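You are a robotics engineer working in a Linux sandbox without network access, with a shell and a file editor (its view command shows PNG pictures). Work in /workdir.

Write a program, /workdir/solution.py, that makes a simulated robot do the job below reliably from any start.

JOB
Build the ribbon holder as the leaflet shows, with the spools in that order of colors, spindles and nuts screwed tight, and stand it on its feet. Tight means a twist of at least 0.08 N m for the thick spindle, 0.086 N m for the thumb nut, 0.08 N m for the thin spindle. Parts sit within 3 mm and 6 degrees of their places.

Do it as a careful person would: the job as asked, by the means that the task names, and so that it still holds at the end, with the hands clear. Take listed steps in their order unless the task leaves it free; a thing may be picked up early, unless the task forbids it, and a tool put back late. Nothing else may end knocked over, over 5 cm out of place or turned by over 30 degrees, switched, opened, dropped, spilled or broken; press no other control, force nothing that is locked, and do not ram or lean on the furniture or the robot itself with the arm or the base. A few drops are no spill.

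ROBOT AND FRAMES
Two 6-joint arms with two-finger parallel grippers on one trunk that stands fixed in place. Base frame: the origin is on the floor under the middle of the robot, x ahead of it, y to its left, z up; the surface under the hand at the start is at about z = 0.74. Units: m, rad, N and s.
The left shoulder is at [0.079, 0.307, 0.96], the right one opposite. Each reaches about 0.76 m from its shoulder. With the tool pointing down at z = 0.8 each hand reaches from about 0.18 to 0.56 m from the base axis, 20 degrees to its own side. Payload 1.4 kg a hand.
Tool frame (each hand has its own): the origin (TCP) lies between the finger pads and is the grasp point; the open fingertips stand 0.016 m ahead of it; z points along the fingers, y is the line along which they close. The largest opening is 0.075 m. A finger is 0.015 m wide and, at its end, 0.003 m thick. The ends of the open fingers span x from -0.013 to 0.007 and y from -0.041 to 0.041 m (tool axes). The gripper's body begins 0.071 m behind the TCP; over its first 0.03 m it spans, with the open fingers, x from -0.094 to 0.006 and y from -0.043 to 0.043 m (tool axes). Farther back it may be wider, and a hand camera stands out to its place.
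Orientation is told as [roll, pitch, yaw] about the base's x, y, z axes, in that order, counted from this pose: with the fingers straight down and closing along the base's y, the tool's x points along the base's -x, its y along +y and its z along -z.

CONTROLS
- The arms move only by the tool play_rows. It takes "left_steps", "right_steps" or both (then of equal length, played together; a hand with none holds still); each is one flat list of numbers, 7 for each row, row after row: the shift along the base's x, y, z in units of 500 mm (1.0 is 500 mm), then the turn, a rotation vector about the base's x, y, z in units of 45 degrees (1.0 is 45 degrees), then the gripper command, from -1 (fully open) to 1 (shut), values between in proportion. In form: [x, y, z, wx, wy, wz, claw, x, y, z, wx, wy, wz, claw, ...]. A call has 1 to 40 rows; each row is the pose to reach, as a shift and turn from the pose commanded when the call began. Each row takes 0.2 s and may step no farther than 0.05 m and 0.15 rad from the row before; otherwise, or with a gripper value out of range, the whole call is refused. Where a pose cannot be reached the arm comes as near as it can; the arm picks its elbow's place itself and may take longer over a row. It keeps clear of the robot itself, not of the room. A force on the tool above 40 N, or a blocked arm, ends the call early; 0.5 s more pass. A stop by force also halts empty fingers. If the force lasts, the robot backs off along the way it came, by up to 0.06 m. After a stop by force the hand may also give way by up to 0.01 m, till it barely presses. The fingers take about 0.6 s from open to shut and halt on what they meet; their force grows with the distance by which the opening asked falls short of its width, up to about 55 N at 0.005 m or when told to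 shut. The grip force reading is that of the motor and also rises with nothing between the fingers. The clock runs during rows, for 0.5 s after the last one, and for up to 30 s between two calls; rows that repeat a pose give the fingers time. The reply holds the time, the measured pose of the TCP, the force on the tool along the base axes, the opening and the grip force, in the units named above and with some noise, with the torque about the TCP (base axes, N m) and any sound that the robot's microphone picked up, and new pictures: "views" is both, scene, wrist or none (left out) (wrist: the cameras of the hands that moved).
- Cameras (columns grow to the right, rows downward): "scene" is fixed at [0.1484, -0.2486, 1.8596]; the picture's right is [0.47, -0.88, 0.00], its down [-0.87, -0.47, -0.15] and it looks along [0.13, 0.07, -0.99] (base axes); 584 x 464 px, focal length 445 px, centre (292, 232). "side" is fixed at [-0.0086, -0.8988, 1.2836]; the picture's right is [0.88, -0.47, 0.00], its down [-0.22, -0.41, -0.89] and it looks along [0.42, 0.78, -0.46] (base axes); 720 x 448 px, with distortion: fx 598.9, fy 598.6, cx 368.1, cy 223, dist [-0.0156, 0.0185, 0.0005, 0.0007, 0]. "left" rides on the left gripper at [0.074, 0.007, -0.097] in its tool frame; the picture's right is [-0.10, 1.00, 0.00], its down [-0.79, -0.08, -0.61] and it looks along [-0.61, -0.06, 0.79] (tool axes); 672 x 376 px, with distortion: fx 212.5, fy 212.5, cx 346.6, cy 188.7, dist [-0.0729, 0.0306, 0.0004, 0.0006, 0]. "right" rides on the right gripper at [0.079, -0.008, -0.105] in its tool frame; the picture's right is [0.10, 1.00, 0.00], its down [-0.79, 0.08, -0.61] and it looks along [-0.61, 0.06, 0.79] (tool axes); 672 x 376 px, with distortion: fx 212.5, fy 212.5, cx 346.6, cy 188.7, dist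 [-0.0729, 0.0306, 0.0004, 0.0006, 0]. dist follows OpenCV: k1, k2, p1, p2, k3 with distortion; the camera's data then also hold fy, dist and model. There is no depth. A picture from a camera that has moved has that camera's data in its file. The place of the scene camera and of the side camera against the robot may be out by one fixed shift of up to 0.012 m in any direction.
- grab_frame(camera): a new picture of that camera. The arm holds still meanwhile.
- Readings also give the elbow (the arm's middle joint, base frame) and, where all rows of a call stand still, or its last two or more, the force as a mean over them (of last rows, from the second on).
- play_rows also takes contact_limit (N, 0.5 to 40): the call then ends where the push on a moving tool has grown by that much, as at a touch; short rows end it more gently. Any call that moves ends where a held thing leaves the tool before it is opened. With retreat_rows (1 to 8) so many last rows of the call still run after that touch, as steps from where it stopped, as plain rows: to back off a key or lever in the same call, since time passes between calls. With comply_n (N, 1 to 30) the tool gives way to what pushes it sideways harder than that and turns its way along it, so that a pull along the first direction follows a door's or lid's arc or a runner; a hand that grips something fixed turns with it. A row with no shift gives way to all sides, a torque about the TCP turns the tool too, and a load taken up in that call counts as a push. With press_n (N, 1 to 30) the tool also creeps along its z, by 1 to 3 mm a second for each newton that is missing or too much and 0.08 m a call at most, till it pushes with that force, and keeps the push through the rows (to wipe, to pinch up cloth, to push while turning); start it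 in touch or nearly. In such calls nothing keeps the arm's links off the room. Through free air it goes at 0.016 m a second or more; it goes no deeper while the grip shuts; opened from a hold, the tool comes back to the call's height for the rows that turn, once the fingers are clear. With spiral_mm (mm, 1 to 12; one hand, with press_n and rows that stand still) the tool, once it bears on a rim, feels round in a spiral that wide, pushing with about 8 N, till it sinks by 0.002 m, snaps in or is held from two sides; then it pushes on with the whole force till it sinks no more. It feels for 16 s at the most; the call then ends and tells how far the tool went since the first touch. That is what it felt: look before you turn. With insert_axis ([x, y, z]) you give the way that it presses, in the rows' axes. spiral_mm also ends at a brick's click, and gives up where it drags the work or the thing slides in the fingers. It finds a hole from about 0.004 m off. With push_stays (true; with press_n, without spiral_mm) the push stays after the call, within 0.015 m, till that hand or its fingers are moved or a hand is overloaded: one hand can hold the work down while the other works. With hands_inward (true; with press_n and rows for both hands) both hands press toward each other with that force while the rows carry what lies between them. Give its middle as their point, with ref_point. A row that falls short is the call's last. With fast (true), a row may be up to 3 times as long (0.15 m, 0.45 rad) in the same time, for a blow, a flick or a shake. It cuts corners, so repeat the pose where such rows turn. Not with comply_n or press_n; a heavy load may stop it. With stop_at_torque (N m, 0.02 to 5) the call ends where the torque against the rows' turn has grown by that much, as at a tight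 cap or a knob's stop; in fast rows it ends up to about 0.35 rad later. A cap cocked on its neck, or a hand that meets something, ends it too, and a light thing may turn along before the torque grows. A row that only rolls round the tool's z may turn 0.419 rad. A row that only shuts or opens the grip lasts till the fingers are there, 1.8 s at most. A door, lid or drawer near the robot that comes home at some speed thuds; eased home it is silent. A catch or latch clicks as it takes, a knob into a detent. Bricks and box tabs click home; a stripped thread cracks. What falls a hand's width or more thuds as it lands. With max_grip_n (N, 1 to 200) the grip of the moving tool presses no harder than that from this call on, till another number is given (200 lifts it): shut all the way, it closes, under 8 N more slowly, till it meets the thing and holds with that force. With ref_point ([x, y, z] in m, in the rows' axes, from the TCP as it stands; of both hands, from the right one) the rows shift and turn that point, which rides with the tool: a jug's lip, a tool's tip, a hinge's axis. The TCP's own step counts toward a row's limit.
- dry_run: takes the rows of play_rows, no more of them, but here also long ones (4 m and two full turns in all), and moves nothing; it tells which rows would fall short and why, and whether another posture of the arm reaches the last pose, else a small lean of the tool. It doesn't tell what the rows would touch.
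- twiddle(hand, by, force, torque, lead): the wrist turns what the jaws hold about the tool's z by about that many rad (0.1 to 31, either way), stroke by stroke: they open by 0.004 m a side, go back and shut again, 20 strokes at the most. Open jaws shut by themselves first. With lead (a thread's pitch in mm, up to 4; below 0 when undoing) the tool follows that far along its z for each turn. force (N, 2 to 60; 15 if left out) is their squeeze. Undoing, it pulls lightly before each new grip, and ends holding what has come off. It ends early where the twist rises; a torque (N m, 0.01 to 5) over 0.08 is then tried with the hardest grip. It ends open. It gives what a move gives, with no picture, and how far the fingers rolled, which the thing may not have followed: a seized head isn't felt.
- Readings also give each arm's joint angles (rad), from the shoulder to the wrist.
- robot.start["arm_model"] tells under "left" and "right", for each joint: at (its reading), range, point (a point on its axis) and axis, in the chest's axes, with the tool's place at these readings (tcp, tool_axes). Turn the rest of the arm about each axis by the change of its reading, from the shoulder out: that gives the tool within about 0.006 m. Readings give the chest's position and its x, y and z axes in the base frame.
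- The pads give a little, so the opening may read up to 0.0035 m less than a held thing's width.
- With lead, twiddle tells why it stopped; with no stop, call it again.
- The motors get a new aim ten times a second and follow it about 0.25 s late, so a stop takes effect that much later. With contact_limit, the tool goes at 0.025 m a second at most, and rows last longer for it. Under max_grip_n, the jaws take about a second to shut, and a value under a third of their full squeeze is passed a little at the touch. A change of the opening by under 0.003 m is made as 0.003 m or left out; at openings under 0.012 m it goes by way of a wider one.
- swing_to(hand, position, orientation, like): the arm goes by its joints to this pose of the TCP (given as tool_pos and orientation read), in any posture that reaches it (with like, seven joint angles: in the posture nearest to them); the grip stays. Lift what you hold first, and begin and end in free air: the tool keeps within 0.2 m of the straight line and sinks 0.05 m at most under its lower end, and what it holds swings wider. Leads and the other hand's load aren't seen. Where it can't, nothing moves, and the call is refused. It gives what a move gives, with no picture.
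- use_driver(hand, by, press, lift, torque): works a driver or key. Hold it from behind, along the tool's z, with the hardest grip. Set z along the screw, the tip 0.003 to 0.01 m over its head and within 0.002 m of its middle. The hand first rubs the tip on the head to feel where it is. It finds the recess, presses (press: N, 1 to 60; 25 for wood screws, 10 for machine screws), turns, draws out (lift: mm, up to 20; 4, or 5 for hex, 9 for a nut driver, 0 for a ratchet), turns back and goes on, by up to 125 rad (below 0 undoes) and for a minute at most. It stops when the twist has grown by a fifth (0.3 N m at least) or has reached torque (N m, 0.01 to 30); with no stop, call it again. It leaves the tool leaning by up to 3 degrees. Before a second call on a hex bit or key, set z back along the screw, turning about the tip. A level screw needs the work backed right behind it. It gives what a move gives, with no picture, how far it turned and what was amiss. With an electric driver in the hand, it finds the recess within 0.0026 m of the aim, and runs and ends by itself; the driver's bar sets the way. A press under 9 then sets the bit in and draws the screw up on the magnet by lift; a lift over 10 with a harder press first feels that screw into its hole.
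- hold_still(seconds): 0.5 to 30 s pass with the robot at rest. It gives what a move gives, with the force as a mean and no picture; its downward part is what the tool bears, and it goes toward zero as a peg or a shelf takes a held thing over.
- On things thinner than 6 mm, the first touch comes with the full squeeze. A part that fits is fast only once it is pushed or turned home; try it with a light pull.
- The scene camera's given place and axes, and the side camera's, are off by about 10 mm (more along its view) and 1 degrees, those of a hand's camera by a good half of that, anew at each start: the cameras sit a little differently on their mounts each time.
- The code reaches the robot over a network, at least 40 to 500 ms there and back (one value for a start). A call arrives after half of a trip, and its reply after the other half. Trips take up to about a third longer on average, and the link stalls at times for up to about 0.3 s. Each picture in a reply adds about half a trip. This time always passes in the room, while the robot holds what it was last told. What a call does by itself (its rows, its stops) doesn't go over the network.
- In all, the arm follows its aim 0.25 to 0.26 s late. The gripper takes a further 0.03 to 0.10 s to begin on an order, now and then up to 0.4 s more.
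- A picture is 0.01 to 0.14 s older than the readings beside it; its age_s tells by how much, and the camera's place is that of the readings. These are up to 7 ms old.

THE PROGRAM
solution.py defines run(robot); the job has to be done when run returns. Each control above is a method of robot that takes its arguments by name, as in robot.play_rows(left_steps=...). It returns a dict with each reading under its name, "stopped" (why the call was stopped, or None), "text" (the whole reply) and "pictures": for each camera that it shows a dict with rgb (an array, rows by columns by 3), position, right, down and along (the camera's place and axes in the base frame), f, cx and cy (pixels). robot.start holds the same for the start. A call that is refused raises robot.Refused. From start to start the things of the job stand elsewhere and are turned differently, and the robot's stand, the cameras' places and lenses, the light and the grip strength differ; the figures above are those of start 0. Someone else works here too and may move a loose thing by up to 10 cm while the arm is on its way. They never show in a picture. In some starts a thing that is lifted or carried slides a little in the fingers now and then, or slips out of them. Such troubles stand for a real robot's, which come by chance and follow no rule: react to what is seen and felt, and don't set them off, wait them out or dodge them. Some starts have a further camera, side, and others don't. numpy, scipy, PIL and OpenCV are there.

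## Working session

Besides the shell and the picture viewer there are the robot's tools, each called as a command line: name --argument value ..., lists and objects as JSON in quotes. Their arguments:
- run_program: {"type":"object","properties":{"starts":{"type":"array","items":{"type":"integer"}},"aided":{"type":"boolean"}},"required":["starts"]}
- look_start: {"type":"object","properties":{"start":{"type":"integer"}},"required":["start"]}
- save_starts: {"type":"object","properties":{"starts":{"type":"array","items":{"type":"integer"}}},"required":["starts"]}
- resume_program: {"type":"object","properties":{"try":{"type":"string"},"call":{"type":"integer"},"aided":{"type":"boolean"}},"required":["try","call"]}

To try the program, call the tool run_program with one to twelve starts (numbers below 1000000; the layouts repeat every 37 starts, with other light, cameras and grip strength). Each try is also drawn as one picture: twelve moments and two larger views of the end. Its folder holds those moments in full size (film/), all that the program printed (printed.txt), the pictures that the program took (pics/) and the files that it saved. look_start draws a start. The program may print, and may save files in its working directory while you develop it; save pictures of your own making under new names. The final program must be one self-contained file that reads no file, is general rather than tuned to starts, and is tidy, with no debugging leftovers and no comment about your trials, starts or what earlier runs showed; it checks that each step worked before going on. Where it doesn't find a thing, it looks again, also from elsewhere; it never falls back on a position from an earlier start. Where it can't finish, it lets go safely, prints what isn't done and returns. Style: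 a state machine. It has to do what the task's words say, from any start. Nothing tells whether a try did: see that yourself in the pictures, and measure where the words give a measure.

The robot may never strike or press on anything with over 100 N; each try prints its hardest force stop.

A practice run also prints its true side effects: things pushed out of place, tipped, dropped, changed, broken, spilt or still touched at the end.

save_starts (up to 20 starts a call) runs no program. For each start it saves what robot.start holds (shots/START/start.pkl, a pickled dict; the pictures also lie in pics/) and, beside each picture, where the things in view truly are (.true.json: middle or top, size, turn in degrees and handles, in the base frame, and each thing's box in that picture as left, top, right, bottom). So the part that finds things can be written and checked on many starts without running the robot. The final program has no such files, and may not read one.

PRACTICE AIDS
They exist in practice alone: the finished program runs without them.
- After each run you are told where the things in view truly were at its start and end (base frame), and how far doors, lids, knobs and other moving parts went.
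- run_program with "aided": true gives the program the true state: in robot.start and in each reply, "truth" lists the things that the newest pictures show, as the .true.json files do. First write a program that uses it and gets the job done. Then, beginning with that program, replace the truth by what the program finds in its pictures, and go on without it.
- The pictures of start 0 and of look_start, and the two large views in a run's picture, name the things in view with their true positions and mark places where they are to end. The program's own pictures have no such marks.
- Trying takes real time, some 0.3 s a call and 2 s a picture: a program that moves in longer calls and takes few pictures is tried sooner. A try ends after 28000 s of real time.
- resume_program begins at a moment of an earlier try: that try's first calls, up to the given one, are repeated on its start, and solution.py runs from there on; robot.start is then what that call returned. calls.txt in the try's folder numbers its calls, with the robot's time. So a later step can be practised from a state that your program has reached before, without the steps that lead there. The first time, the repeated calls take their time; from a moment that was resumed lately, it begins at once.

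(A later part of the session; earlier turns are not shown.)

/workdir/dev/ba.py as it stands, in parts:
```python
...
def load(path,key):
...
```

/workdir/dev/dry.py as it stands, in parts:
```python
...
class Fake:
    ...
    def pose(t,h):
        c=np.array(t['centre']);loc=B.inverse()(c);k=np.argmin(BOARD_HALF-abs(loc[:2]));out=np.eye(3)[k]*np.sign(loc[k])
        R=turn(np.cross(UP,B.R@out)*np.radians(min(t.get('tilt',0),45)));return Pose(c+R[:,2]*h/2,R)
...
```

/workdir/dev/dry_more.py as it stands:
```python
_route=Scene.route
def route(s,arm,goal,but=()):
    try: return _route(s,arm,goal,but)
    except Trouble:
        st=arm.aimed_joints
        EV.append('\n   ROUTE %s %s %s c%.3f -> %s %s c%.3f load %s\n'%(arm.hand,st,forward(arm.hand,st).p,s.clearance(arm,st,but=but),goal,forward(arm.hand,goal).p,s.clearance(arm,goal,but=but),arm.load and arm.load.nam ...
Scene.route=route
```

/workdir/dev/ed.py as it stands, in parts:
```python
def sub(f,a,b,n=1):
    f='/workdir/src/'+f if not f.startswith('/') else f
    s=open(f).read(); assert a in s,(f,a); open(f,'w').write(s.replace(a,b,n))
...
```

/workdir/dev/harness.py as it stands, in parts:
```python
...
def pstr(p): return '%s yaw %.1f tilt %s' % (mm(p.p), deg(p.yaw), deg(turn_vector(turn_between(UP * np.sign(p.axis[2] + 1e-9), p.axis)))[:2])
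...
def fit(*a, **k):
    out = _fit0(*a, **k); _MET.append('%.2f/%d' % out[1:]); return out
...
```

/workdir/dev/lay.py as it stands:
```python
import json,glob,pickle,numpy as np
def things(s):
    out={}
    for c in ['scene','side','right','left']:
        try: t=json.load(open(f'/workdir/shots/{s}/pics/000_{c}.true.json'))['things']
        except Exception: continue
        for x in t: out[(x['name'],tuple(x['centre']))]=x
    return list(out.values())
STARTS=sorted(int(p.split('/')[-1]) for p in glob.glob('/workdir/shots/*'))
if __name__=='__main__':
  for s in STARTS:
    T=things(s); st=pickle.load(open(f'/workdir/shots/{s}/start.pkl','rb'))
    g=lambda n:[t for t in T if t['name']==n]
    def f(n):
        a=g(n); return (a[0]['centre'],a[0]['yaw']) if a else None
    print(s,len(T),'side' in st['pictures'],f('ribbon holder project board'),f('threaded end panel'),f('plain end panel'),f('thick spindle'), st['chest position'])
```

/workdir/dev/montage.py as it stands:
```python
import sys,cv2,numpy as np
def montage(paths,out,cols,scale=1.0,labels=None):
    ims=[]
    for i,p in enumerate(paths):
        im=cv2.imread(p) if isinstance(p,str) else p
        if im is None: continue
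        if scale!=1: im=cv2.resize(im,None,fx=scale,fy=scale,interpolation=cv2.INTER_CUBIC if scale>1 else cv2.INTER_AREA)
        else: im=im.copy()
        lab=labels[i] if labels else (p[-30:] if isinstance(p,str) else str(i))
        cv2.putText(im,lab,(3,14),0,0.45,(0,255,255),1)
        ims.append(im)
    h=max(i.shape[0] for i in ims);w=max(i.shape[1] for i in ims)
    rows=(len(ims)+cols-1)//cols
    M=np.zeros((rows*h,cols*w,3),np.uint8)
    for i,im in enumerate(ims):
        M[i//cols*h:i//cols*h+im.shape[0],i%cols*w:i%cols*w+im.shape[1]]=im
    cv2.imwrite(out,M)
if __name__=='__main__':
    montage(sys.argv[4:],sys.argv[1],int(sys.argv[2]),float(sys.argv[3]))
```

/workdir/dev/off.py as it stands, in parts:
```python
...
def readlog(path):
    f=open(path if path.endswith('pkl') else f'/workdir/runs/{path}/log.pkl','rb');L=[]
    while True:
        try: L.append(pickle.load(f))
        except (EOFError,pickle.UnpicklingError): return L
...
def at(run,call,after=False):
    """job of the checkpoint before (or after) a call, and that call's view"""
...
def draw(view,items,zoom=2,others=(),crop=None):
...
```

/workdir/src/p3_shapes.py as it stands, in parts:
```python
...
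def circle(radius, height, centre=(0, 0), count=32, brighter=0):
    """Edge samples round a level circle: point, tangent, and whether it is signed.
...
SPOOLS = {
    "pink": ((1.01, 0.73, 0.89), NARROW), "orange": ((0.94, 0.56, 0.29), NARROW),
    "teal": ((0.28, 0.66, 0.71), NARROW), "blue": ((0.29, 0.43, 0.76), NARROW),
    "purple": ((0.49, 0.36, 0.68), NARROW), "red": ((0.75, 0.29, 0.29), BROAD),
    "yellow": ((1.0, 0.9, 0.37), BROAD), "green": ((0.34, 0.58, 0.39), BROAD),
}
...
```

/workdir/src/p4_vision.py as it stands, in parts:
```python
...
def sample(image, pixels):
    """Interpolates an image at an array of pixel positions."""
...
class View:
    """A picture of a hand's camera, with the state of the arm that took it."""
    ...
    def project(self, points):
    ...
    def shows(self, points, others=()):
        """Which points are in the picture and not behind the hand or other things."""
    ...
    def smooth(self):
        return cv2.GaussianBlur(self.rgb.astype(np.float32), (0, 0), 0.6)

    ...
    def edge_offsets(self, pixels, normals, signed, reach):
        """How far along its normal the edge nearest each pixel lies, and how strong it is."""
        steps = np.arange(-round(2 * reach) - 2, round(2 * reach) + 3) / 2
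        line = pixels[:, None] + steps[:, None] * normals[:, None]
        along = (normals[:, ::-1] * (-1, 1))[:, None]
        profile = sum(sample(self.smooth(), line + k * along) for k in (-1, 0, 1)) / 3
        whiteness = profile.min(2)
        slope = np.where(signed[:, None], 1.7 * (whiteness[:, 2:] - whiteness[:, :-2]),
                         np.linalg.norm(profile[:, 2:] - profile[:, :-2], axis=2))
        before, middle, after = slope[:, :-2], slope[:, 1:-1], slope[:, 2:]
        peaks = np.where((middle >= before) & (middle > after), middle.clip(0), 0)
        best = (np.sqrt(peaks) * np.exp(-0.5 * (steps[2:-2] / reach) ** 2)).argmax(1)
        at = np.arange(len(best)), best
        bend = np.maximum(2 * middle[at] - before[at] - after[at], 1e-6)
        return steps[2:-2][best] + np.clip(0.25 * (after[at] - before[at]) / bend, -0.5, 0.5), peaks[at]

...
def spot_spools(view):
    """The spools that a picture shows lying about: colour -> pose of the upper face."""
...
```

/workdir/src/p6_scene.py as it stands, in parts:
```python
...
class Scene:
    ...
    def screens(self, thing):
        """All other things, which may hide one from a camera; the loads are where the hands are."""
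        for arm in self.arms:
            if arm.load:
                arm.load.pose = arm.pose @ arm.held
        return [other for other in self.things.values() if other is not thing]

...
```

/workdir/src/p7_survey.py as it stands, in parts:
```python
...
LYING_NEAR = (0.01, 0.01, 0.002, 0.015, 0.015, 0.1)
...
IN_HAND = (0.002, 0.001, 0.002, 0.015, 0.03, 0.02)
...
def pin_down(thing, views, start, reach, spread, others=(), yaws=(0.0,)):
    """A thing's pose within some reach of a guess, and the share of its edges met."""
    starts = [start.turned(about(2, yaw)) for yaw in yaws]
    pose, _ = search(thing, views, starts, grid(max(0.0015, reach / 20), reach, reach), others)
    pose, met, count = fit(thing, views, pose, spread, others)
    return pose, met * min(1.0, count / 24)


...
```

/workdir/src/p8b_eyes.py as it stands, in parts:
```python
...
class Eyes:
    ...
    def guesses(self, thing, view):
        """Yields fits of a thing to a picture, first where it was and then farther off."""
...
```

```bash
cd /workdir; cat dev/harness.py; cat dev/show.py dev/ed.py dev/dry.py; ls runs | tail -30; ls runs/034_start5
```

```text
# ---- dev harness ----
import pickle as _pk, time as _time, os as _os, sys as _sys, traceback as _tb, glob as _glob
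np.set_printoptions(suppress=True, linewidth=220, precision=4)
class Recorder:
    def __init__(s, robot):
        s._r = robot; s.start = robot.start; s.Refused = robot.Refused; s.n = 0
        s._f = open('log.pkl', 'wb'); s._dump('start', {}, robot.start); s.last_truth = robot.start.get('truth')
    def _dump(s, name, k, r):
        _pk.dump((name, k, r), s._f); s._f.flush()
    def __getattr__(s, name):
        if name.startswith('_'): raise AttributeError(name)
        def f(**k):
            s.n += 1
            try: r = getattr(s._r, name)(**k)
            except s.Refused as e:
                s._dump(name, k, {'refused': str(e)}); raise
            s._dump(name, k, r); s.last_truth = r.get('truth') or s.last_truth
            e = extra(r) if name != 'dry_run' else None
            if e and _J: log('   [%d] SAYS' % _J[0].callno(), e)
            return r
        return f
_LOGF = []; _J = []
def log(*a):
    if not _LOGF: _LOGF.append(open('notes.txt', 'w'))
    print(*a, file=_LOGF[0], flush=True)
def mm(v): return np.round(np.asarray(v) * 1000, 1)
def deg(v): return np.round(np.degrees(v), 1)
def extra(r):
    keys = ('time_s', 'left', 'right_', 'chest', 'right joints')
    return [l[:200] for l in r['text'].split('\n') if l and not l.startswith(keys) and not any(w in l for w in _DULL)]
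_DULL = ('rows played', 'Picture', 'picture')
Job.callno = lambda s: getattr(s, '_base', 0) + s.link.robot.n
def _key(r): return '%07.1f_%.3f_%.3f' % (r['time_s'], r['right_tool_pos'][0], r['left_tool_pos'][1])
def _P(p): return None if p is None else (p.p, p.R)
def snapshot(job):
    return dict(n=job.callno(), state=job.state, to_do=list(job.to_do), more={k: getattr(job, k) for k in ('tight', 'failed')}, reply={k: v for k, v in job.link.reply.items() if k != 'pictures'},
        board=_P(job.scene.board.pose), things={n: _P(t.pose) for n, t in job.things.items()},
        arms=[dict(errors=a.errors, mount=_P(a.mount), given=_P(a.given_mount), aim=_P(a.aim), known=a.aim_known, claw=a.claw, load=a.load and a.load.name, held=_P(a.held), origin=_P(a.origin)) for a in job.arms])
def checkpoint(job, tag=''):
    _os.makedirs('ck', exist_ok=True); d = snapshot(job)
    _pk.dump(d, open('ck/%04d_%s_%s.pkl' % (d['n'], job.state, _key(d['reply'])), 'wb'))
    log('=== call', d['n'], 'time', d['reply']['time_s'], 'cpu %.0f' % _time.process_time(), 'NEXT', job.state, job.to_do[:1])
def make_part(n):
    return make_spool(n, SPOOLS[n][1]) if n in SPOOLS else make_nut(n) if n in NUTS else make_rod(n) if n in HOLE else make_panel(n)
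class _Stub:
    def __init__(s, r): s.start = dict(r, pictures={h: dict(right=(1,0,0), down=(0,1,0), along=(0,0,1), position=(0,0,0)) for h in ('left', 'right')})
def rebuild(d):
    Q = lambda x: None if x is None else Pose(*x)
    job = Job(_Stub(d['reply'])); job._base = d['n']; job.state = d['state']; job.to_do = list(d['to_do'])
    job.scene.board = make_board(Q(d['board'])); job.__dict__.update(d.get('more', {}))
    for n, p in d['things'].items(): job.things[n] = make_part(n); job.things[n].pose = Q(p)
    for n in ORDER:
        if n not in job.to_do: mount(job.holder, make_part(n), SEATS[n])
    for a, e in zip(job.arms, d['arms']):
        a.errors, a.mount, a.given_mount, a.aim, a.aim_known, a.claw, a.held = e['errors'], Q(e['mount']), Q(e['given']), Q(e['aim']), e['known'], e['claw'], Q(e['held'])
        a.origin = Q(e.get('origin'))
        a.load = job.things[e['load']] if e['load'] else None
    return job
def restore(robot):
    if robot.start.get('time_s') == 0: job = Job(robot)
    else:
        found = sorted(_glob.glob('/workdir/runs/*/ck/*_%s.pkl' % _key(robot.start)))
        path, n = (found[-1], None) if found else open('/workdir/dev/resume.txt').read().split()
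        job = rebuild(_pk.load(open(path, 'rb'))); job.link.robot = robot; job.link.reply = robot.start
        if n:
            job._base = int(n)
            for a in job.arms: a.lose_aim(); a.claw = 1.0 if a.reading('grasp_force') > 8 else 1 - 2 * min(a.opening, WIDEST) / WIDEST
        log('RESUMED', path, job._base)
    _J[:] = [job]; return job
def truths(job, names=None):
    out = []
    for t in job.link.robot.last_truth or []:
        if not names or any(n in t['name'] for n in names): out.append('%s %s y%s t%s' % (t['name'][:9], np.round(np.array(t['centre']) * 1000).astype(int), t['yaw'], t.get('tilt')))
    return ' | '.join(out)
def pstr(p): return '%s yaw %.1f tilt %s' % (mm(p.p), deg(p.yaw), deg(turn_vector(turn_between(UP * np.sign(p.axis[2] + 1e-9), p.axis)))[:2])
def state(job, arm, tag, names=None):
    r = job.link.reply
    log('  [%d]' % job.callno(), tag, 't', r['time_s'], pstr(arm.pose), 'roll', deg(arm.joints[5]), 'aim-p', mm(arm.aim.p - read_pose(r, arm.hand).p), 'open', mm(arm.opening), 'F', arm.reading('wrist_force'), 'Mz', arm.reading('moment')[2])
    if names:
        if 'truth' not in r: job.link.robot.grab_frame(camera=arm.hand)
        log('       ', truths(job, names))
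def _after(cls, name, fn):
    old = getattr(cls, name)
    def new(s, *a, **k):
        out = old(s, *a, **k); fn(s, out, *a, **k); return out
    setattr(cls, name, new)
def _tn(n): return ['spool'] if n in SPOOLS else ['nut'] if n in NUTS else [n[:5]]
def _near(job, thing):
    T = [t for t in job.link.robot.last_truth or [] if _tn(thing.name)[0] in t['name']]
    if not T: return ''
    t = min(T, key=lambda t: span(np.array(t['centre']) - thing.pose.p)); return 'TRUE %s y%s t%s' % (np.round(np.array(t['centre']) * 1000).astype(int), t['yaw'], t.get('tilt'))
_MET = []
_fit0 = fit
def fit(*a, **k):
    out = _fit0(*a, **k); _MET.append('%.2f/%d' % out[1:]); return out
def _met():
    s = ' '.join(_MET[-3:]); _MET.clear(); return s
_after(Eyes, 'locate', lambda s, o, t, v: log('  [%d] locate' % _J[0].callno(), v.arm.hand[0], t.name, o, pstr(t.pose), '' if t.name in SPOOLS else _met(), _near(_J[0], t)))
_after(Eyes, 'gauge', lambda s, o, a, v: log('  [%d] gauge' % _J[0].callno(), a.load.name, mm(a.held.p), 'axis', a.held.axis, _met()))
_after(Eyes, 'watch', lambda s, o, a, v: log('  [%d] watch' % _J[0].callno(), pstr(o), 'held', mm(a.held.p), _met(), truths(_J[0], ['panel'])))
_after(Eyes, 'height_over', lambda s, o, t, *a: log('  [%d] height' % _J[0].callno(), t.name, None if o is None else mm(o), _met()))
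_after(Eyes, 'lift_of_holder', lambda s, o, *r: log('  [%d] lift' % _J[0].callno(), o and mm(o), _met()))
_after(Job, 'complain', lambda s, o, t: log('!!! [%d] TROUBLE' % s.callno(), s.state, s.to_do[:1], t))
_after(Hands, 'sink', lambda s, o, t, d: log('  [%d] sink' % _J[0].callno(), mm(o), mm(s.right.pose.p - t.p)))
_cal0 = calibrate
def calibrate(*a):
    o = _cal0(*a); log('calibrated miss %.2f' % o[1], len(o[0]), [np.round(x.errors[0], 3).tolist() for x in a[0]]); return o
_after(Arm, 'grip', lambda s, o, t, f: state(_J[0], s, 'grip ' + s.hand[0] + ' ' + t.name))
_after(Arm, 'let_go', lambda s, o, r: state(_J[0], s, 'let go'))
_after(Arm, 'settle', lambda s, o, g, *a: log('  [%d] settled' % _J[0].callno(), mm(s.pose.p - g.p), deg(turn_vector(s.pose.R @ g.R.T))))
_after(Hands, 'stroke', lambda s, o, *a, **k: state(_J[0], s.right, 'stroke %s' % o))
_after(Hands, 'ease', lambda s, o, *a, **k: k and log('       ', truths(_J[0], ['thread', _J[0].to_do[0][:4].strip()])))
_after(Hands, 'drag', lambda s, o, a, t, g, *k: log('  [%d] dragged' % _J[0].callno(), t.name, pstr(g), 'guess', pstr(t.pose)))
_after(Hands, 'lead', lambda s, o, a, t, g, *k: log('  [%d] led to' % _J[0].callno(), pstr(g), 'guess', pstr(s.holder.pose)))
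def drive(job, until=lambda job: False):
    while job.state != 'done' and not until(job):
        if hasattr(job, 'step'): job.step()
        else: job.state = getattr(job, job.state)()
        if job.scene.board: checkpoint(job)
def run(robot):
    try: experiment(Recorder(robot))
    except Exception as e:
        log(_tb.format_exc()); print('EXC', repr(e)[:200])
import sys,re
# compact view of notes: show.py run [from [to]] [-a]
a=[x for x in sys.argv[1:] if x!='-a'];lo=int(a[1]) if len(a)>1 else 0;hi=int(a[2]) if len(a)>2 else 1e9;n=0;st=''
for l in open(f'/workdir/runs/{a[0]}/notes.txt'):
    m=re.search(r'^\W*\[(\d+)\]|=== call (\d+)',l)
    if m: n=int(m[1] or m[2])
    if '===' in l: st=l.split('NEXT')[1].split()[0]
    if not lo<=n<=hi or "['taken']" in l: continue
    if st=='tighten' and '-a' not in sys.argv and '===' not in l and 'stroke True' not in l and '!!!' not in l and 'False [' not in l[:40].replace('stroke',''): continue
    l=re.sub(r'\s+',' ',l).replace('[ ','[').replace('threaded panel','H').replace(' cpu','c')
    print(l[:190])
def sub(f,a,b,n=1):
    f='/workdir/src/'+f if not f.startswith('/') else f
    s=open(f).read(); assert a in s,(f,a); open(f,'w').write(s.replace(a,b,n))
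def between(f,a,b,new):
    f='/workdir/src/'+f if not f.startswith('/') else f
    s=open(f).read(); i=s.index(a); j=s.index(b,i+1) if b else len(s); open(f,'w').write(s[:i]+new+s[j:])
# kinematic dry run of the whole job on the true layouts
import os,sys; os.environ['OPENBLAS_NUM_THREADS']='1'
import glob,pickle,time,traceback
for f in sorted(glob.glob('/workdir/src/p*.py')): exec(compile(open(f).read(),f,'exec'))
import lay
np.set_printoptions(suppress=True, linewidth=200, precision=3)
class Fake:
    class Refused(Exception): pass
    def __init__(s):
        s.cmd={h:forward(h,RESTING+(0.5*np.sign(ROOT[h][1]),0,0,0,0,0)) for h in ROOT};s.w={h:0.075 for h in ROOT};s.t=0;s.n=0;s.want=0;s.pics=0;s.strokes=0;s.worst=9
        s.start=s.reply();s.start['pictures']={}
        for h in ROOT:
            a=np.array([-0.61,0,0.79]);a/=np.linalg.norm(a);r=np.array([0,1.,0]);c=s.cmd[h]@Pose((0.083,-0.005,-0.1),np.column_stack([r,np.cross(a,r),a]))
            s.start['pictures'][h]=dict(position=c.p,right=c.R[:,0],down=c.R[:,1],along=c.R[:,2])
    def reply(s,stopped=None):
        r=dict(stopped=stopped,text='',time_s=s.t)
        for h,p in s.cmd.items(): r.update({h+'_tool_pos':p.p,h+'_orientation':Rotation.from_matrix(p.R@TOOL_DOWN.T).as_euler('xyz'),h+'_gripper_width':s.w[h],h+'_wrist_force':np.zeros(3),h+'_moment':np.zeros(3)})
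        return r
    def dry_run(s,**k):
        h=list(k)[0].split('_')[0];r=np.reshape(k[h+'_steps'],(-1,7))[-1];b=s.cmd[h];q=Pose(b.p+r[:3]*0.5,turn(r[3:6]*np.pi/4)@b.R);hub=q(-HUB_TO_TCP);cam=q((0.083,0,-0.1));s.n+=1
        return dict(text='last pose' if hub[0]<np.interp(hub[2],(0.97,1.0),(0.228,0.205)) or (cam[0]<0.14 and cam[2]>0.9) else '')
    def play_rows(s,fast=False,**k):
        stopped=None
        for h in ROOT:
            if h+'_steps' in k:
                rows=np.reshape(k[h+'_steps'],(-1,7));b=p=s.cmd[h]
                if len(rows)>40: raise RuntimeError('too many rows %d'%len(rows))
                if 'stop_at_torque' in k:
                    s.strokes+=1
                    if s.strokes>2: rows=rows[:3];stopped='the twist grew'
                for r in rows:
                    q=Pose(b.p+r[:3]*0.5,turn(r[3:6]*np.pi/4)@b.R);m=3 if fast else 1
                    d=np.linalg.norm(q.p-p.p),np.linalg.norm(turn_vector(q.R@p.R.T))
                    if d[0]>0.05*m or d[1]>0.15*m: raise RuntimeError('row too long %s'%(d,))
                    s.worst=min(s.worst,joint_room(inverse(h,q)));p=q
                s.cmd[h]=p;s.w[h]=s.want if r[6]>0.99 else (1-r[6])/2*0.075;s.t+=0.2*len(rows)+0.8
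        s.n+=1;s.pics+='views' in k
        return s.reply(stopped)
Hands.feel_rim=lambda s,t,d:t
_g=Arm.grip
def grip(s,t,f): s.link.robot.want=t.width;_g(s,t,f)
Arm.grip=grip;Arm.look=lambda s:None
Eyes.locate=lambda s,t,v:True;Eyes.gauge=lambda *a:None;Eyes.height_over=lambda s,t,h,*a:s.find(h) or 0.0;Eyes.lift_of_holder=lambda *a:0.01;Eyes.watch=lambda s,a,v:a.pose@a.held;mm=lambda v:np.round(np.asarray(v)*1000);log=lambda *a:0;pstr=str
exec(open('/workdir/dev/dry_more.py').read())
EV=[]
def note(cls,name,fn):
    old=getattr(cls,name)
    def new(s,*a,**k): o=old(s,*a,**k);EV.append(fn(s,*a));return o
    setattr(cls,name,new)
note(Hands,'put_aside',lambda s,a,*k:a.hand[0].upper())
note(Hands,'drag',lambda s,a,t,g,*k:'drag-%s(%.2f,%.2f)'%(t.name[:3],*g.p[:2]));note(Hands,'lead',lambda s,a,t,g,*k:a.hand[0]+'-lead(%.2f,%.2f,%d)'%(*g.p[:2],np.degrees(g.yaw)))
def one(st):
    T=lay.things(st);g=lambda n:[t for t in T if t['name']==n];b=(g('ribbon holder project board') or [dict(centre=np.array(g('threaded end panel')[0]['centre'])+0.015*heading(np.radians(g('threaded end panel')[0]['yaw']+90)),yaw=g('threaded end panel')[0]['yaw'])])[0];rob=Fake();job=Job(rob);rng=np.random.default_rng(st)
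    for a in job.arms: a.errors=np.zeros((3,6));a.errors[0]=rng.normal(0,0.02,6)
    B=Pose((*b['centre'][:2],BOARD),about(2,np.radians(b['yaw']+90)));job.scene.board=make_board(B)
    th=[make_panel(HOLDER,B@Pose((-0.015,0,PANEL))),make_panel('plain panel',B@RACKED)]+[make_rod(n,B@Pose((RACK_X,y,RACK_TOP))) for n,y in RACK_Y.items()]
    def pose(t,h):
        c=np.array(t['centre']);loc=B.inverse()(c);k=np.argmin(BOARD_HALF-abs(loc[:2]));out=np.eye(3)[k]*np.sign(loc[k])
        R=turn(np.cross(UP,B.R@out)*np.radians(min(t.get('tilt',0),45)));return Pose(c+R[:,2]*h/2,R)
    for kind,size in(('broad ribbon spool',BROAD),('narrow ribbon spool',NARROW)):
        names=[n for n in SPOOLS if SPOOLS[n][1] is size];rng.shuffle(names)
        th+=[make_spool(n,size,pose(t,size[4])) for n,t in zip(names,g(kind))]
    th+=[make_nut(n,pose(t,0.016)) for n,t in zip(NUTS,g('thumb nut'))]
    job.things.update({t.name:t for t in th});job.to_do=[n for n in ORDER if n in job.things];job.state='place_holder';EV.clear();t0=time.process_time();err=''
    try:
        while job.state not in('done',STOP):
            if job.state=='take_part': rob.strokes=0
            job.state=getattr(job,job.state)()
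    except Exception as e:
        err='FAIL %s %s %r'%(job.state,job.to_do[:1],e)
        if V: traceback.print_exc()
    print(st,'t %d calls %d pics %d cpu %d room %.2f'%(rob.t,rob.n,rob.pics,time.process_time()-t0,rob.worst),''.join(e if len(e)==1 else ' '+e+' ' for e in EV),err,flush=True)
    return job
STOP=os.environ.get('STOP','');V=len(sys.argv)==2
if __name__=='__main__':
    for st in [int(a) for a in sys.argv[1:]] or lay.STARTS: one(st)
029_start5
029_start7
029_start8
030_start7
031_start11
032_start11
033_start37
033_start38
033_start39
033_start40
033_start42
033_start44
033_start45
033_start47
033_start55
033_start59
033_start62
033_start69
034_start0
034_start1
034_start2
034_start3
034_start4
034_start5
035_start0
035_start1
035_start2
035_start3
035_start4
035_start5
calls.txt
ck
film
film.png
log.pkl
notes.txt
pics
printed.txt
solution.py
```

```bash
cd /workdir; du -sh runs/033_start40/log.pkl runs/034_start5/log.pkl; df -h . | tail -1; grep -h "TROUBLE" runs/03[34]_*/notes.txt | sed 's/\[[0-9]*\]//' | cut -c1-150 | sort | uniq -c | sort -rn | head -50; cat dev/dry_more.py; cat dev/dryall.sh
```

```text
67M	runs/033_start40/log.pkl
218M	runs/034_start5/log.pkl
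/dev/vda        252G  6.6G   75G   9% /
     28 !!!  TROUBLE lay_on ['plain panel'] the plain panel didn't go into its place
     23 !!!  TROUBLE slip_on ['pink'] the pink is not to be seen in the fingers
     19 !!!  TROUBLE stand_up [] the holder is not to be seen from the side
     11 !!!  TROUBLE take_part ['purple'] the fingers missed the purple
     10 !!!  TROUBLE take_part ['orange'] the orange is not where it seemed to be
     10 !!!  TROUBLE take_panel ['plain panel'] play_rows was refused: row 1 steps farther than a row can; nothing moved
      9 !!!  TROUBLE take_part ['nut 2'] the nut 2 is not to be seen
      7 !!!  TROUBLE lay_on ['plain panel'] the plain panel is not to be seen in the fingers
      6 !!!  TROUBLE try_thread ['thick'] the thread of the thick didn't take
      6 !!!  TROUBLE start_thread ['nut 2'] the nut 2 is not to be seen in the fingers
      5 !!!  TROUBLE try_thread ['nut 2'] the thread of the nut 2 didn't take
      2 !!!  TROUBLE take_part ['nut 2'] the right hand can't get at the nut 2
      1 !!!  TROUBLE try_thread ['thin'] the thread of the thin didn't take
      1 !!!  TROUBLE tighten ['nut 2'] the fingers missed the nut 2
      1 !!!  TROUBLE take_part ['red'] the fingers missed the red
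      1 !!!  TROUBLE take_part ['pink'] the right arm was stopped: stopped in row 9 (right hand): the force on the tool passed its limit at 40 N (the readings
      1 !!!  TROUBLE take_part ['green'] the left arm was stopped: stopped in row 6 (left hand): the held thing left the tool; the commanded pose is now the m
      1 !!!  TROUBLE take_part ['blue'] the fingers missed the blue
      1 !!!  TROUBLE take_panel ['plain panel'] the right arm was stopped: stopped in row 5 (right hand): the held thing left the tool; the commanded pose is 
      1 !!!  TROUBLE start_thread ['thin'] the thin is not to be seen in the fingers
      1 !!!  TROUBLE stand_up [] play_rows was refused: row 9 steps farther than a row can; nothing moved
      1 !!!  TROUBLE stand_up [] play_rows was refused: row 7 steps farther than a row can; nothing moved
      1 !!!  TROUBLE slip_on ['yellow'] the right arm was stopped: stopped in row 8 (right hand): the held thing left the tool; the commanded pose is now the 
      1 !!!  TROUBLE slip_on ['pink'] play_rows was refused: row 1 steps farther than a row can; nothing moved
      1 !!!  TROUBLE place_holder [] the holder met something on its way: stopped in row 11 (right hand): the held thing left the tool; the commanded pose is 
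      1 !!!  TROUBLE place_holder ['thick'] the fingers missed the pink
      1 !!!  TROUBLE place_holder ['plain panel'] the left arm was stopped: stopped in row 5 (left hand): the held thing left the tool; the commanded pose is 
      1 !!!  TROUBLE place_holder ['plain panel'] the fingers missed the nut 1
      1 !!!  TROUBLE check_part ['yellow'] the yellow is not at its place
      1 !!!  TROUBLE check_part ['orange'] the orange is not at its place
      1 !!!  TROUBLE check_part ['nut 2'] the nut 2 is not at its place
_route=Scene.route
def route(s,arm,goal,but=()):
    try: return _route(s,arm,goal,but)
    except Trouble:
        st=arm.aimed_joints
        EV.append('\n   ROUTE %s %s %s c%.3f -> %s %s c%.3f load %s\n'%(arm.hand,st,forward(arm.hand,st).p,s.clearance(arm,st,but=but),goal,forward(arm.hand,goal).p,s.clearance(arm,goal,but=but),arm.load and arm.load.name));raise
Scene.route=route
#!/bin/bash
cd /workdir/dev
(python3 dry.py 0 1 2 3 4 5 6 7 8 9 10 11 12 13 14 15 16 17 > /tmp/d1.txt 2>&1 &  python3 dry.py 19 20 21 22 23 24 25 26 27 28 29 30 31 32 33 34 35 36 55 > /tmp/d2.txt 2>&1; wait); cat /tmp/d1.txt /tmp/d2.txt
```

```bash
cd /workdir/dev; cat > t.py <<'E'
from off import *
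ims=[]
for run,call in (('033_start40',329),('033_start47',328),('033_start42',305),('033_start45',220),('033_start45',768)):
    job,v=at(run,call);a=job.right;th=a.load;pose=a.pose@a.held
    print(run,th.name,fit(th,[v],pose,IN_HAND,job.scene.screens(th),a.pose.R)[1:])
    if th.name in SPOOLS:
        for r in (0.004,0.0102,0.017,0.0235):
            p=pose(circle(r,0)[:,:3]);s=v.shows(p);print(r,np.median(sample(v.smooth(),v.project(p[s])),0) if s.any() else None, s.sum())
    im=draw(v,[(th,pose)],3,crop=400); ims.append(im)
cv2.imwrite('/tmp/a.png',np.vstack([np.hstack(ims[:3]),np.hstack(ims[3:]+[ims[0]*0])]))
E
python3 t.py
```

```text
033_start40 pink (0.23809523809523808, 63)
0.004 [22.2427 10.2651  8.5154] 32
0.0102 [53.6239 45.4556 36.619 ] 32
0.017 [52.881  29.4498 30.8754] 32
0.0235 [62.7162 49.7178 41.8871] 26
033_start47 pink (0.4426229508196721, 61)
0.004 [32.4742 17.9916 16.481 ] 32
0.0102 [52.811  46.8204 39.1429] 32
0.017 [55.6161 32.8504 36.02  ] 32
0.0235 [127.7197 120.5753 105.6063] 26
033_start42 pink (0.375, 64)
0.004 [31.579  17.8713 15.1585] 32
0.0102 [79.5918 70.7222 57.5667] 32
0.017 [73.826  42.8523 45.5239] 32
0.0235 [84.7031 72.863  60.9571] 26
033_start45 thin (0.44285714285714284, 70)
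033_start45 nut 2 (0.2857142857142857, 28)
```

View /tmp/a.png

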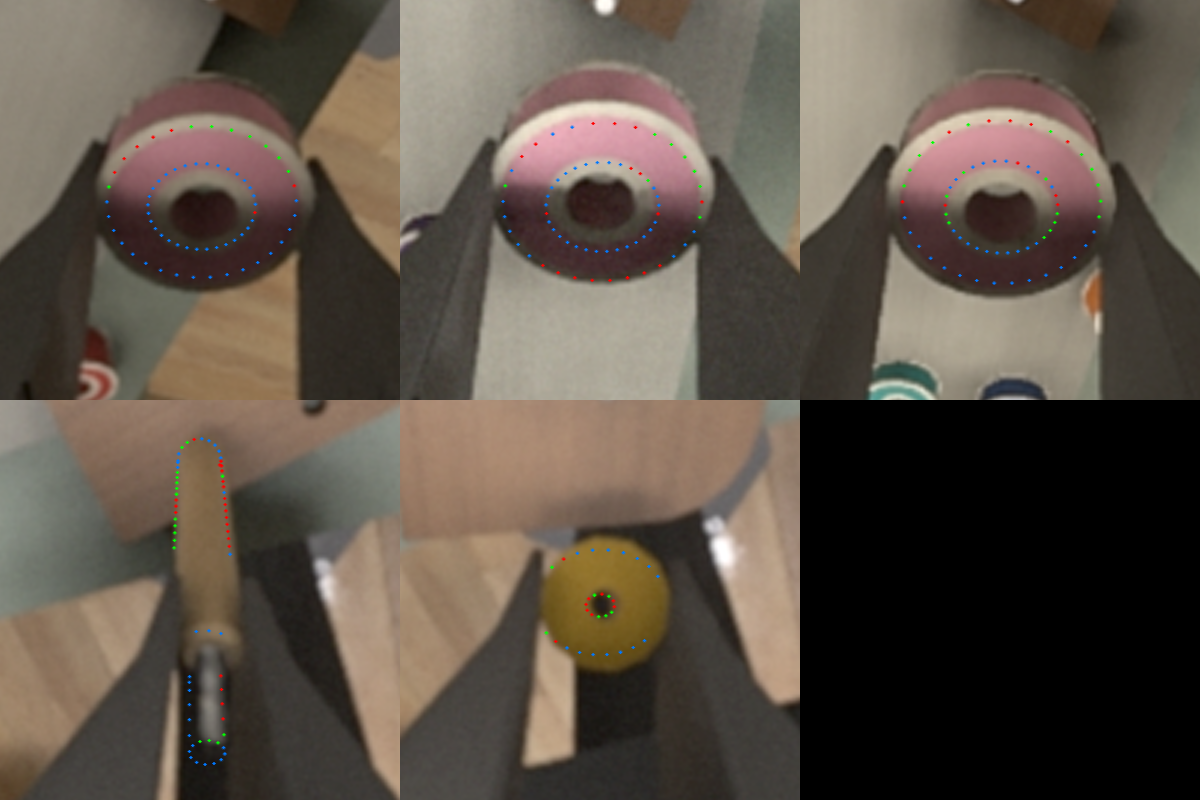

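```bash
cd /workdir/dev; cat > e1.py <<'E'
from ed import *
sub('p4_vision.py','''        whiteness = profile.min(2)
        slope = np.where(signed[:, None], 1.7 * (whiteness[:, 2:] - whiteness[:, :-2]),
                         np.linalg.norm(profile[:, 2:] - profile[:, :-2], axis=2))
''','''        rises = profile[:, 2:] - profile[:, :-2]
        shade = np.sqrt(220 / (profile.mean((1, 2)) + 10))[:, None]
        slope = np.where(signed[:, None], shade * (rises.max(2) + rises.min(2).clip(None, 0)),
                         np.linalg.norm(rises, axis=2))
''')
E
cat > t.py <<'E'
from off import *
import re
out={}
for run in sys.argv[2:]:
    L=readlog(run);job,_=at(run,200)
    for i,(n,k,r) in enumerate(L[:130]):
        if i and 'left_tool_pos' in r and r.get('pictures'):
            job.link.reply=r
            for a in job.arms:
                if a.hand in r['pictures']:
                    v=View(a,r['pictures'][a.hand])
                    if i<100: out[run,i]={n:p.p for n,p in spot_spools(v).items()}
    ck=sorted(glob.glob(f'/workdir/runs/{run}/ck/*place_holder*'))[0];P=pickle.load(open(ck,'rb'));n0=P['n'];P=P['things']
    E=np.array([np.linalg.norm(p-P[n][0]) for (r,i),d in out.items() if r==run and i<=n0 for n,p in d.items()])
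    print(run,'n',len(E),'bad',(E>0.03).sum(),'median %.1f p90 %.1f'%(np.median(E)*1e3,np.percentile(E,90)*1e3),flush=True)
E
(python3 t.py old 033_start40 033_start47 034_start3 > /tmp/o1.txt &); sleep 3; python3 e1.py; python3 t.py new 033_start40 033_start47 034_start3; sleep 3; cat /tmp/o1.txt
```

```text
033_start40 n 92 bad 0 median 7.6 p90 17.4
033_start47 n 108 bad 7 median 5.8 p90 19.7
034_start3 n 110 bad 2 median 5.7 p90 16.7
033_start40 n 94 bad 0 median 8.4 p90 18.8
033_start47 n 107 bad 6 median 6.9 p90 18.8
034_start3 n 111 bad 0 median 6.3 p90 16.5
```

```bash
cd /workdir/dev; python3 show.py 034_start5 735 775; cat > t2.py <<'E'
from off import *
run='034_start5'
job,v=at(run,750);H=job.holder;O=job.scene.screens(H);print(pstr(H.pose))
p,m=pin_down(H,[v],H.pose,0.003,LYING_NEAR,O);print(pstr(p),m)
g=next(job.eyes.guesses(H,v));print(pstr(g[0]),g[1])
cv2.imwrite('/tmp/a.png',np.vstack([draw(v,[(H,p)],2,O)[:500],draw(v,[(H,g[0])],2,O)[:500]]))
E
python3 t2.py
```

```text
=== call 736 time 2020.6c 115 NEXT check_part ['nut 1'] 
 [739] locate r H True [312.9 -30.4 762.7] yaw -98.9 tilt [-0.2 -0.1] 0.91/87 TRUE [322 -33 755] y171.0 t0 
 [739] height nut 1 -0.0 1.00/40 
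=== call 739 time 2026.0c 115 NEXT place_holder ['nut 2'] 
=== call 739 time 2026.0c 115 NEXT take_part ['nut 2'] 
 [743] locate r nut 2 True [493.4 -39.6 763.1] yaw 0.0 tilt [0. 0.] 1.00/42 TRUE [505 -43 757] y126.0 t0 
 [746] grip r nut 2 t 2048.0 [492.7 -36.8 766.1] yaw 104.8 tilt [-0.1 0.2] roll 100.8 aim-p [-0.1 -0.1 1.2] open 26.7 F [-3.1 -1.5 0.3] Mz -0.03 
=== call 747 time 2050.2c 116 NEXT start_thread ['nut 2'] 
 [750] gauge nut 2 [-3.1 -0.4 2.9] axis [0.0025 0.0001 -1. ] 0.87/30 0.80/30 
 [750] locate r H True [322.5 -30.4 763. ] yaw -98.7 tilt [0. 0.2] 0.60/70 TRUE [322 -33 755] y171.0 t0 
 [751] settled [-1.1 0.8 -0.1] [0. -0. 0.2] 
 [753] sink 0.9 [-0.5 0.2 -0.9] 
 [755] sink 4.6 [0.6 0.6 -4.6] 
 [756] stroke False t 2087.1 [265.2 -35.7 904.4] yaw 116.6 tilt [-1.3 4.6] roll 106.4 aim-p [17.4 7.2 -9.9] open 26.7 F [-1.3 -0.6 6.7] Mz 0.03 
=== call 757 time 2088.6c 118 NEXT tighten ['nut 2'] 
!!! [760] TROUBLE tighten ['nut 2'] the fingers missed the nut 2 
=== call 760 time 2095.2c 118 NEXT recover ['nut 2'] 
=== call 762 time 2098.6c 118 NEXT check_part ['nut 2'] 
 [765] locate r H True [313.4 -29.7 762.8] yaw -99.2 tilt [-0. 0.2] 0.97/74 TRUE [323 -33 755] y171.0 t0 
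 [767] locate r H True [312.1 -32.9 761.6] yaw -99.1 tilt [-0.3 0.8] 0.14/42 0.86/236 TRUE [323 -33 755] y171.0 t0 
 [769] locate r H True [311. -31.3 761.5] yaw -99.1 tilt [-0.2 0.5] 0.14/42 0.75/226 TRUE [323 -33 755] y171.0 t0 
 [772] locate l H True [309.2 -31.1 760.7] yaw -99.5 tilt [-0.1 0.8] 0.26/42 0.91/292 TRUE [323 -33 755] y171.0 t0 
 [774] locate l H True [308.3 -29.5 761.1] yaw -99.5 tilt [-0.4 1.1] 0.26/42 0.86/268 TRUE [323 -33 755] y171.0 t0 
 [774] height nut 2 None 0.31/42 
!!! [774] TROUBLE check_part ['nut 2'] the nut 2 is not at its place 
=== call 774 time 2133.5c 121 NEXT place_holder ['nut 2'] 
=== call 774 time 2133.5c 121 NEXT take_part ['nut 2'] 
[312.9 -30.4 762.7] yaw -98.9 tilt [-0.2 -0.1]
[312.5 -28.9 763.1] yaw -98.8 tilt [-0.   0.1] 0.8840579710144928
[322.5 -30.4 763. ] yaw -98.7 tilt [0.  0.2] 0.6
```

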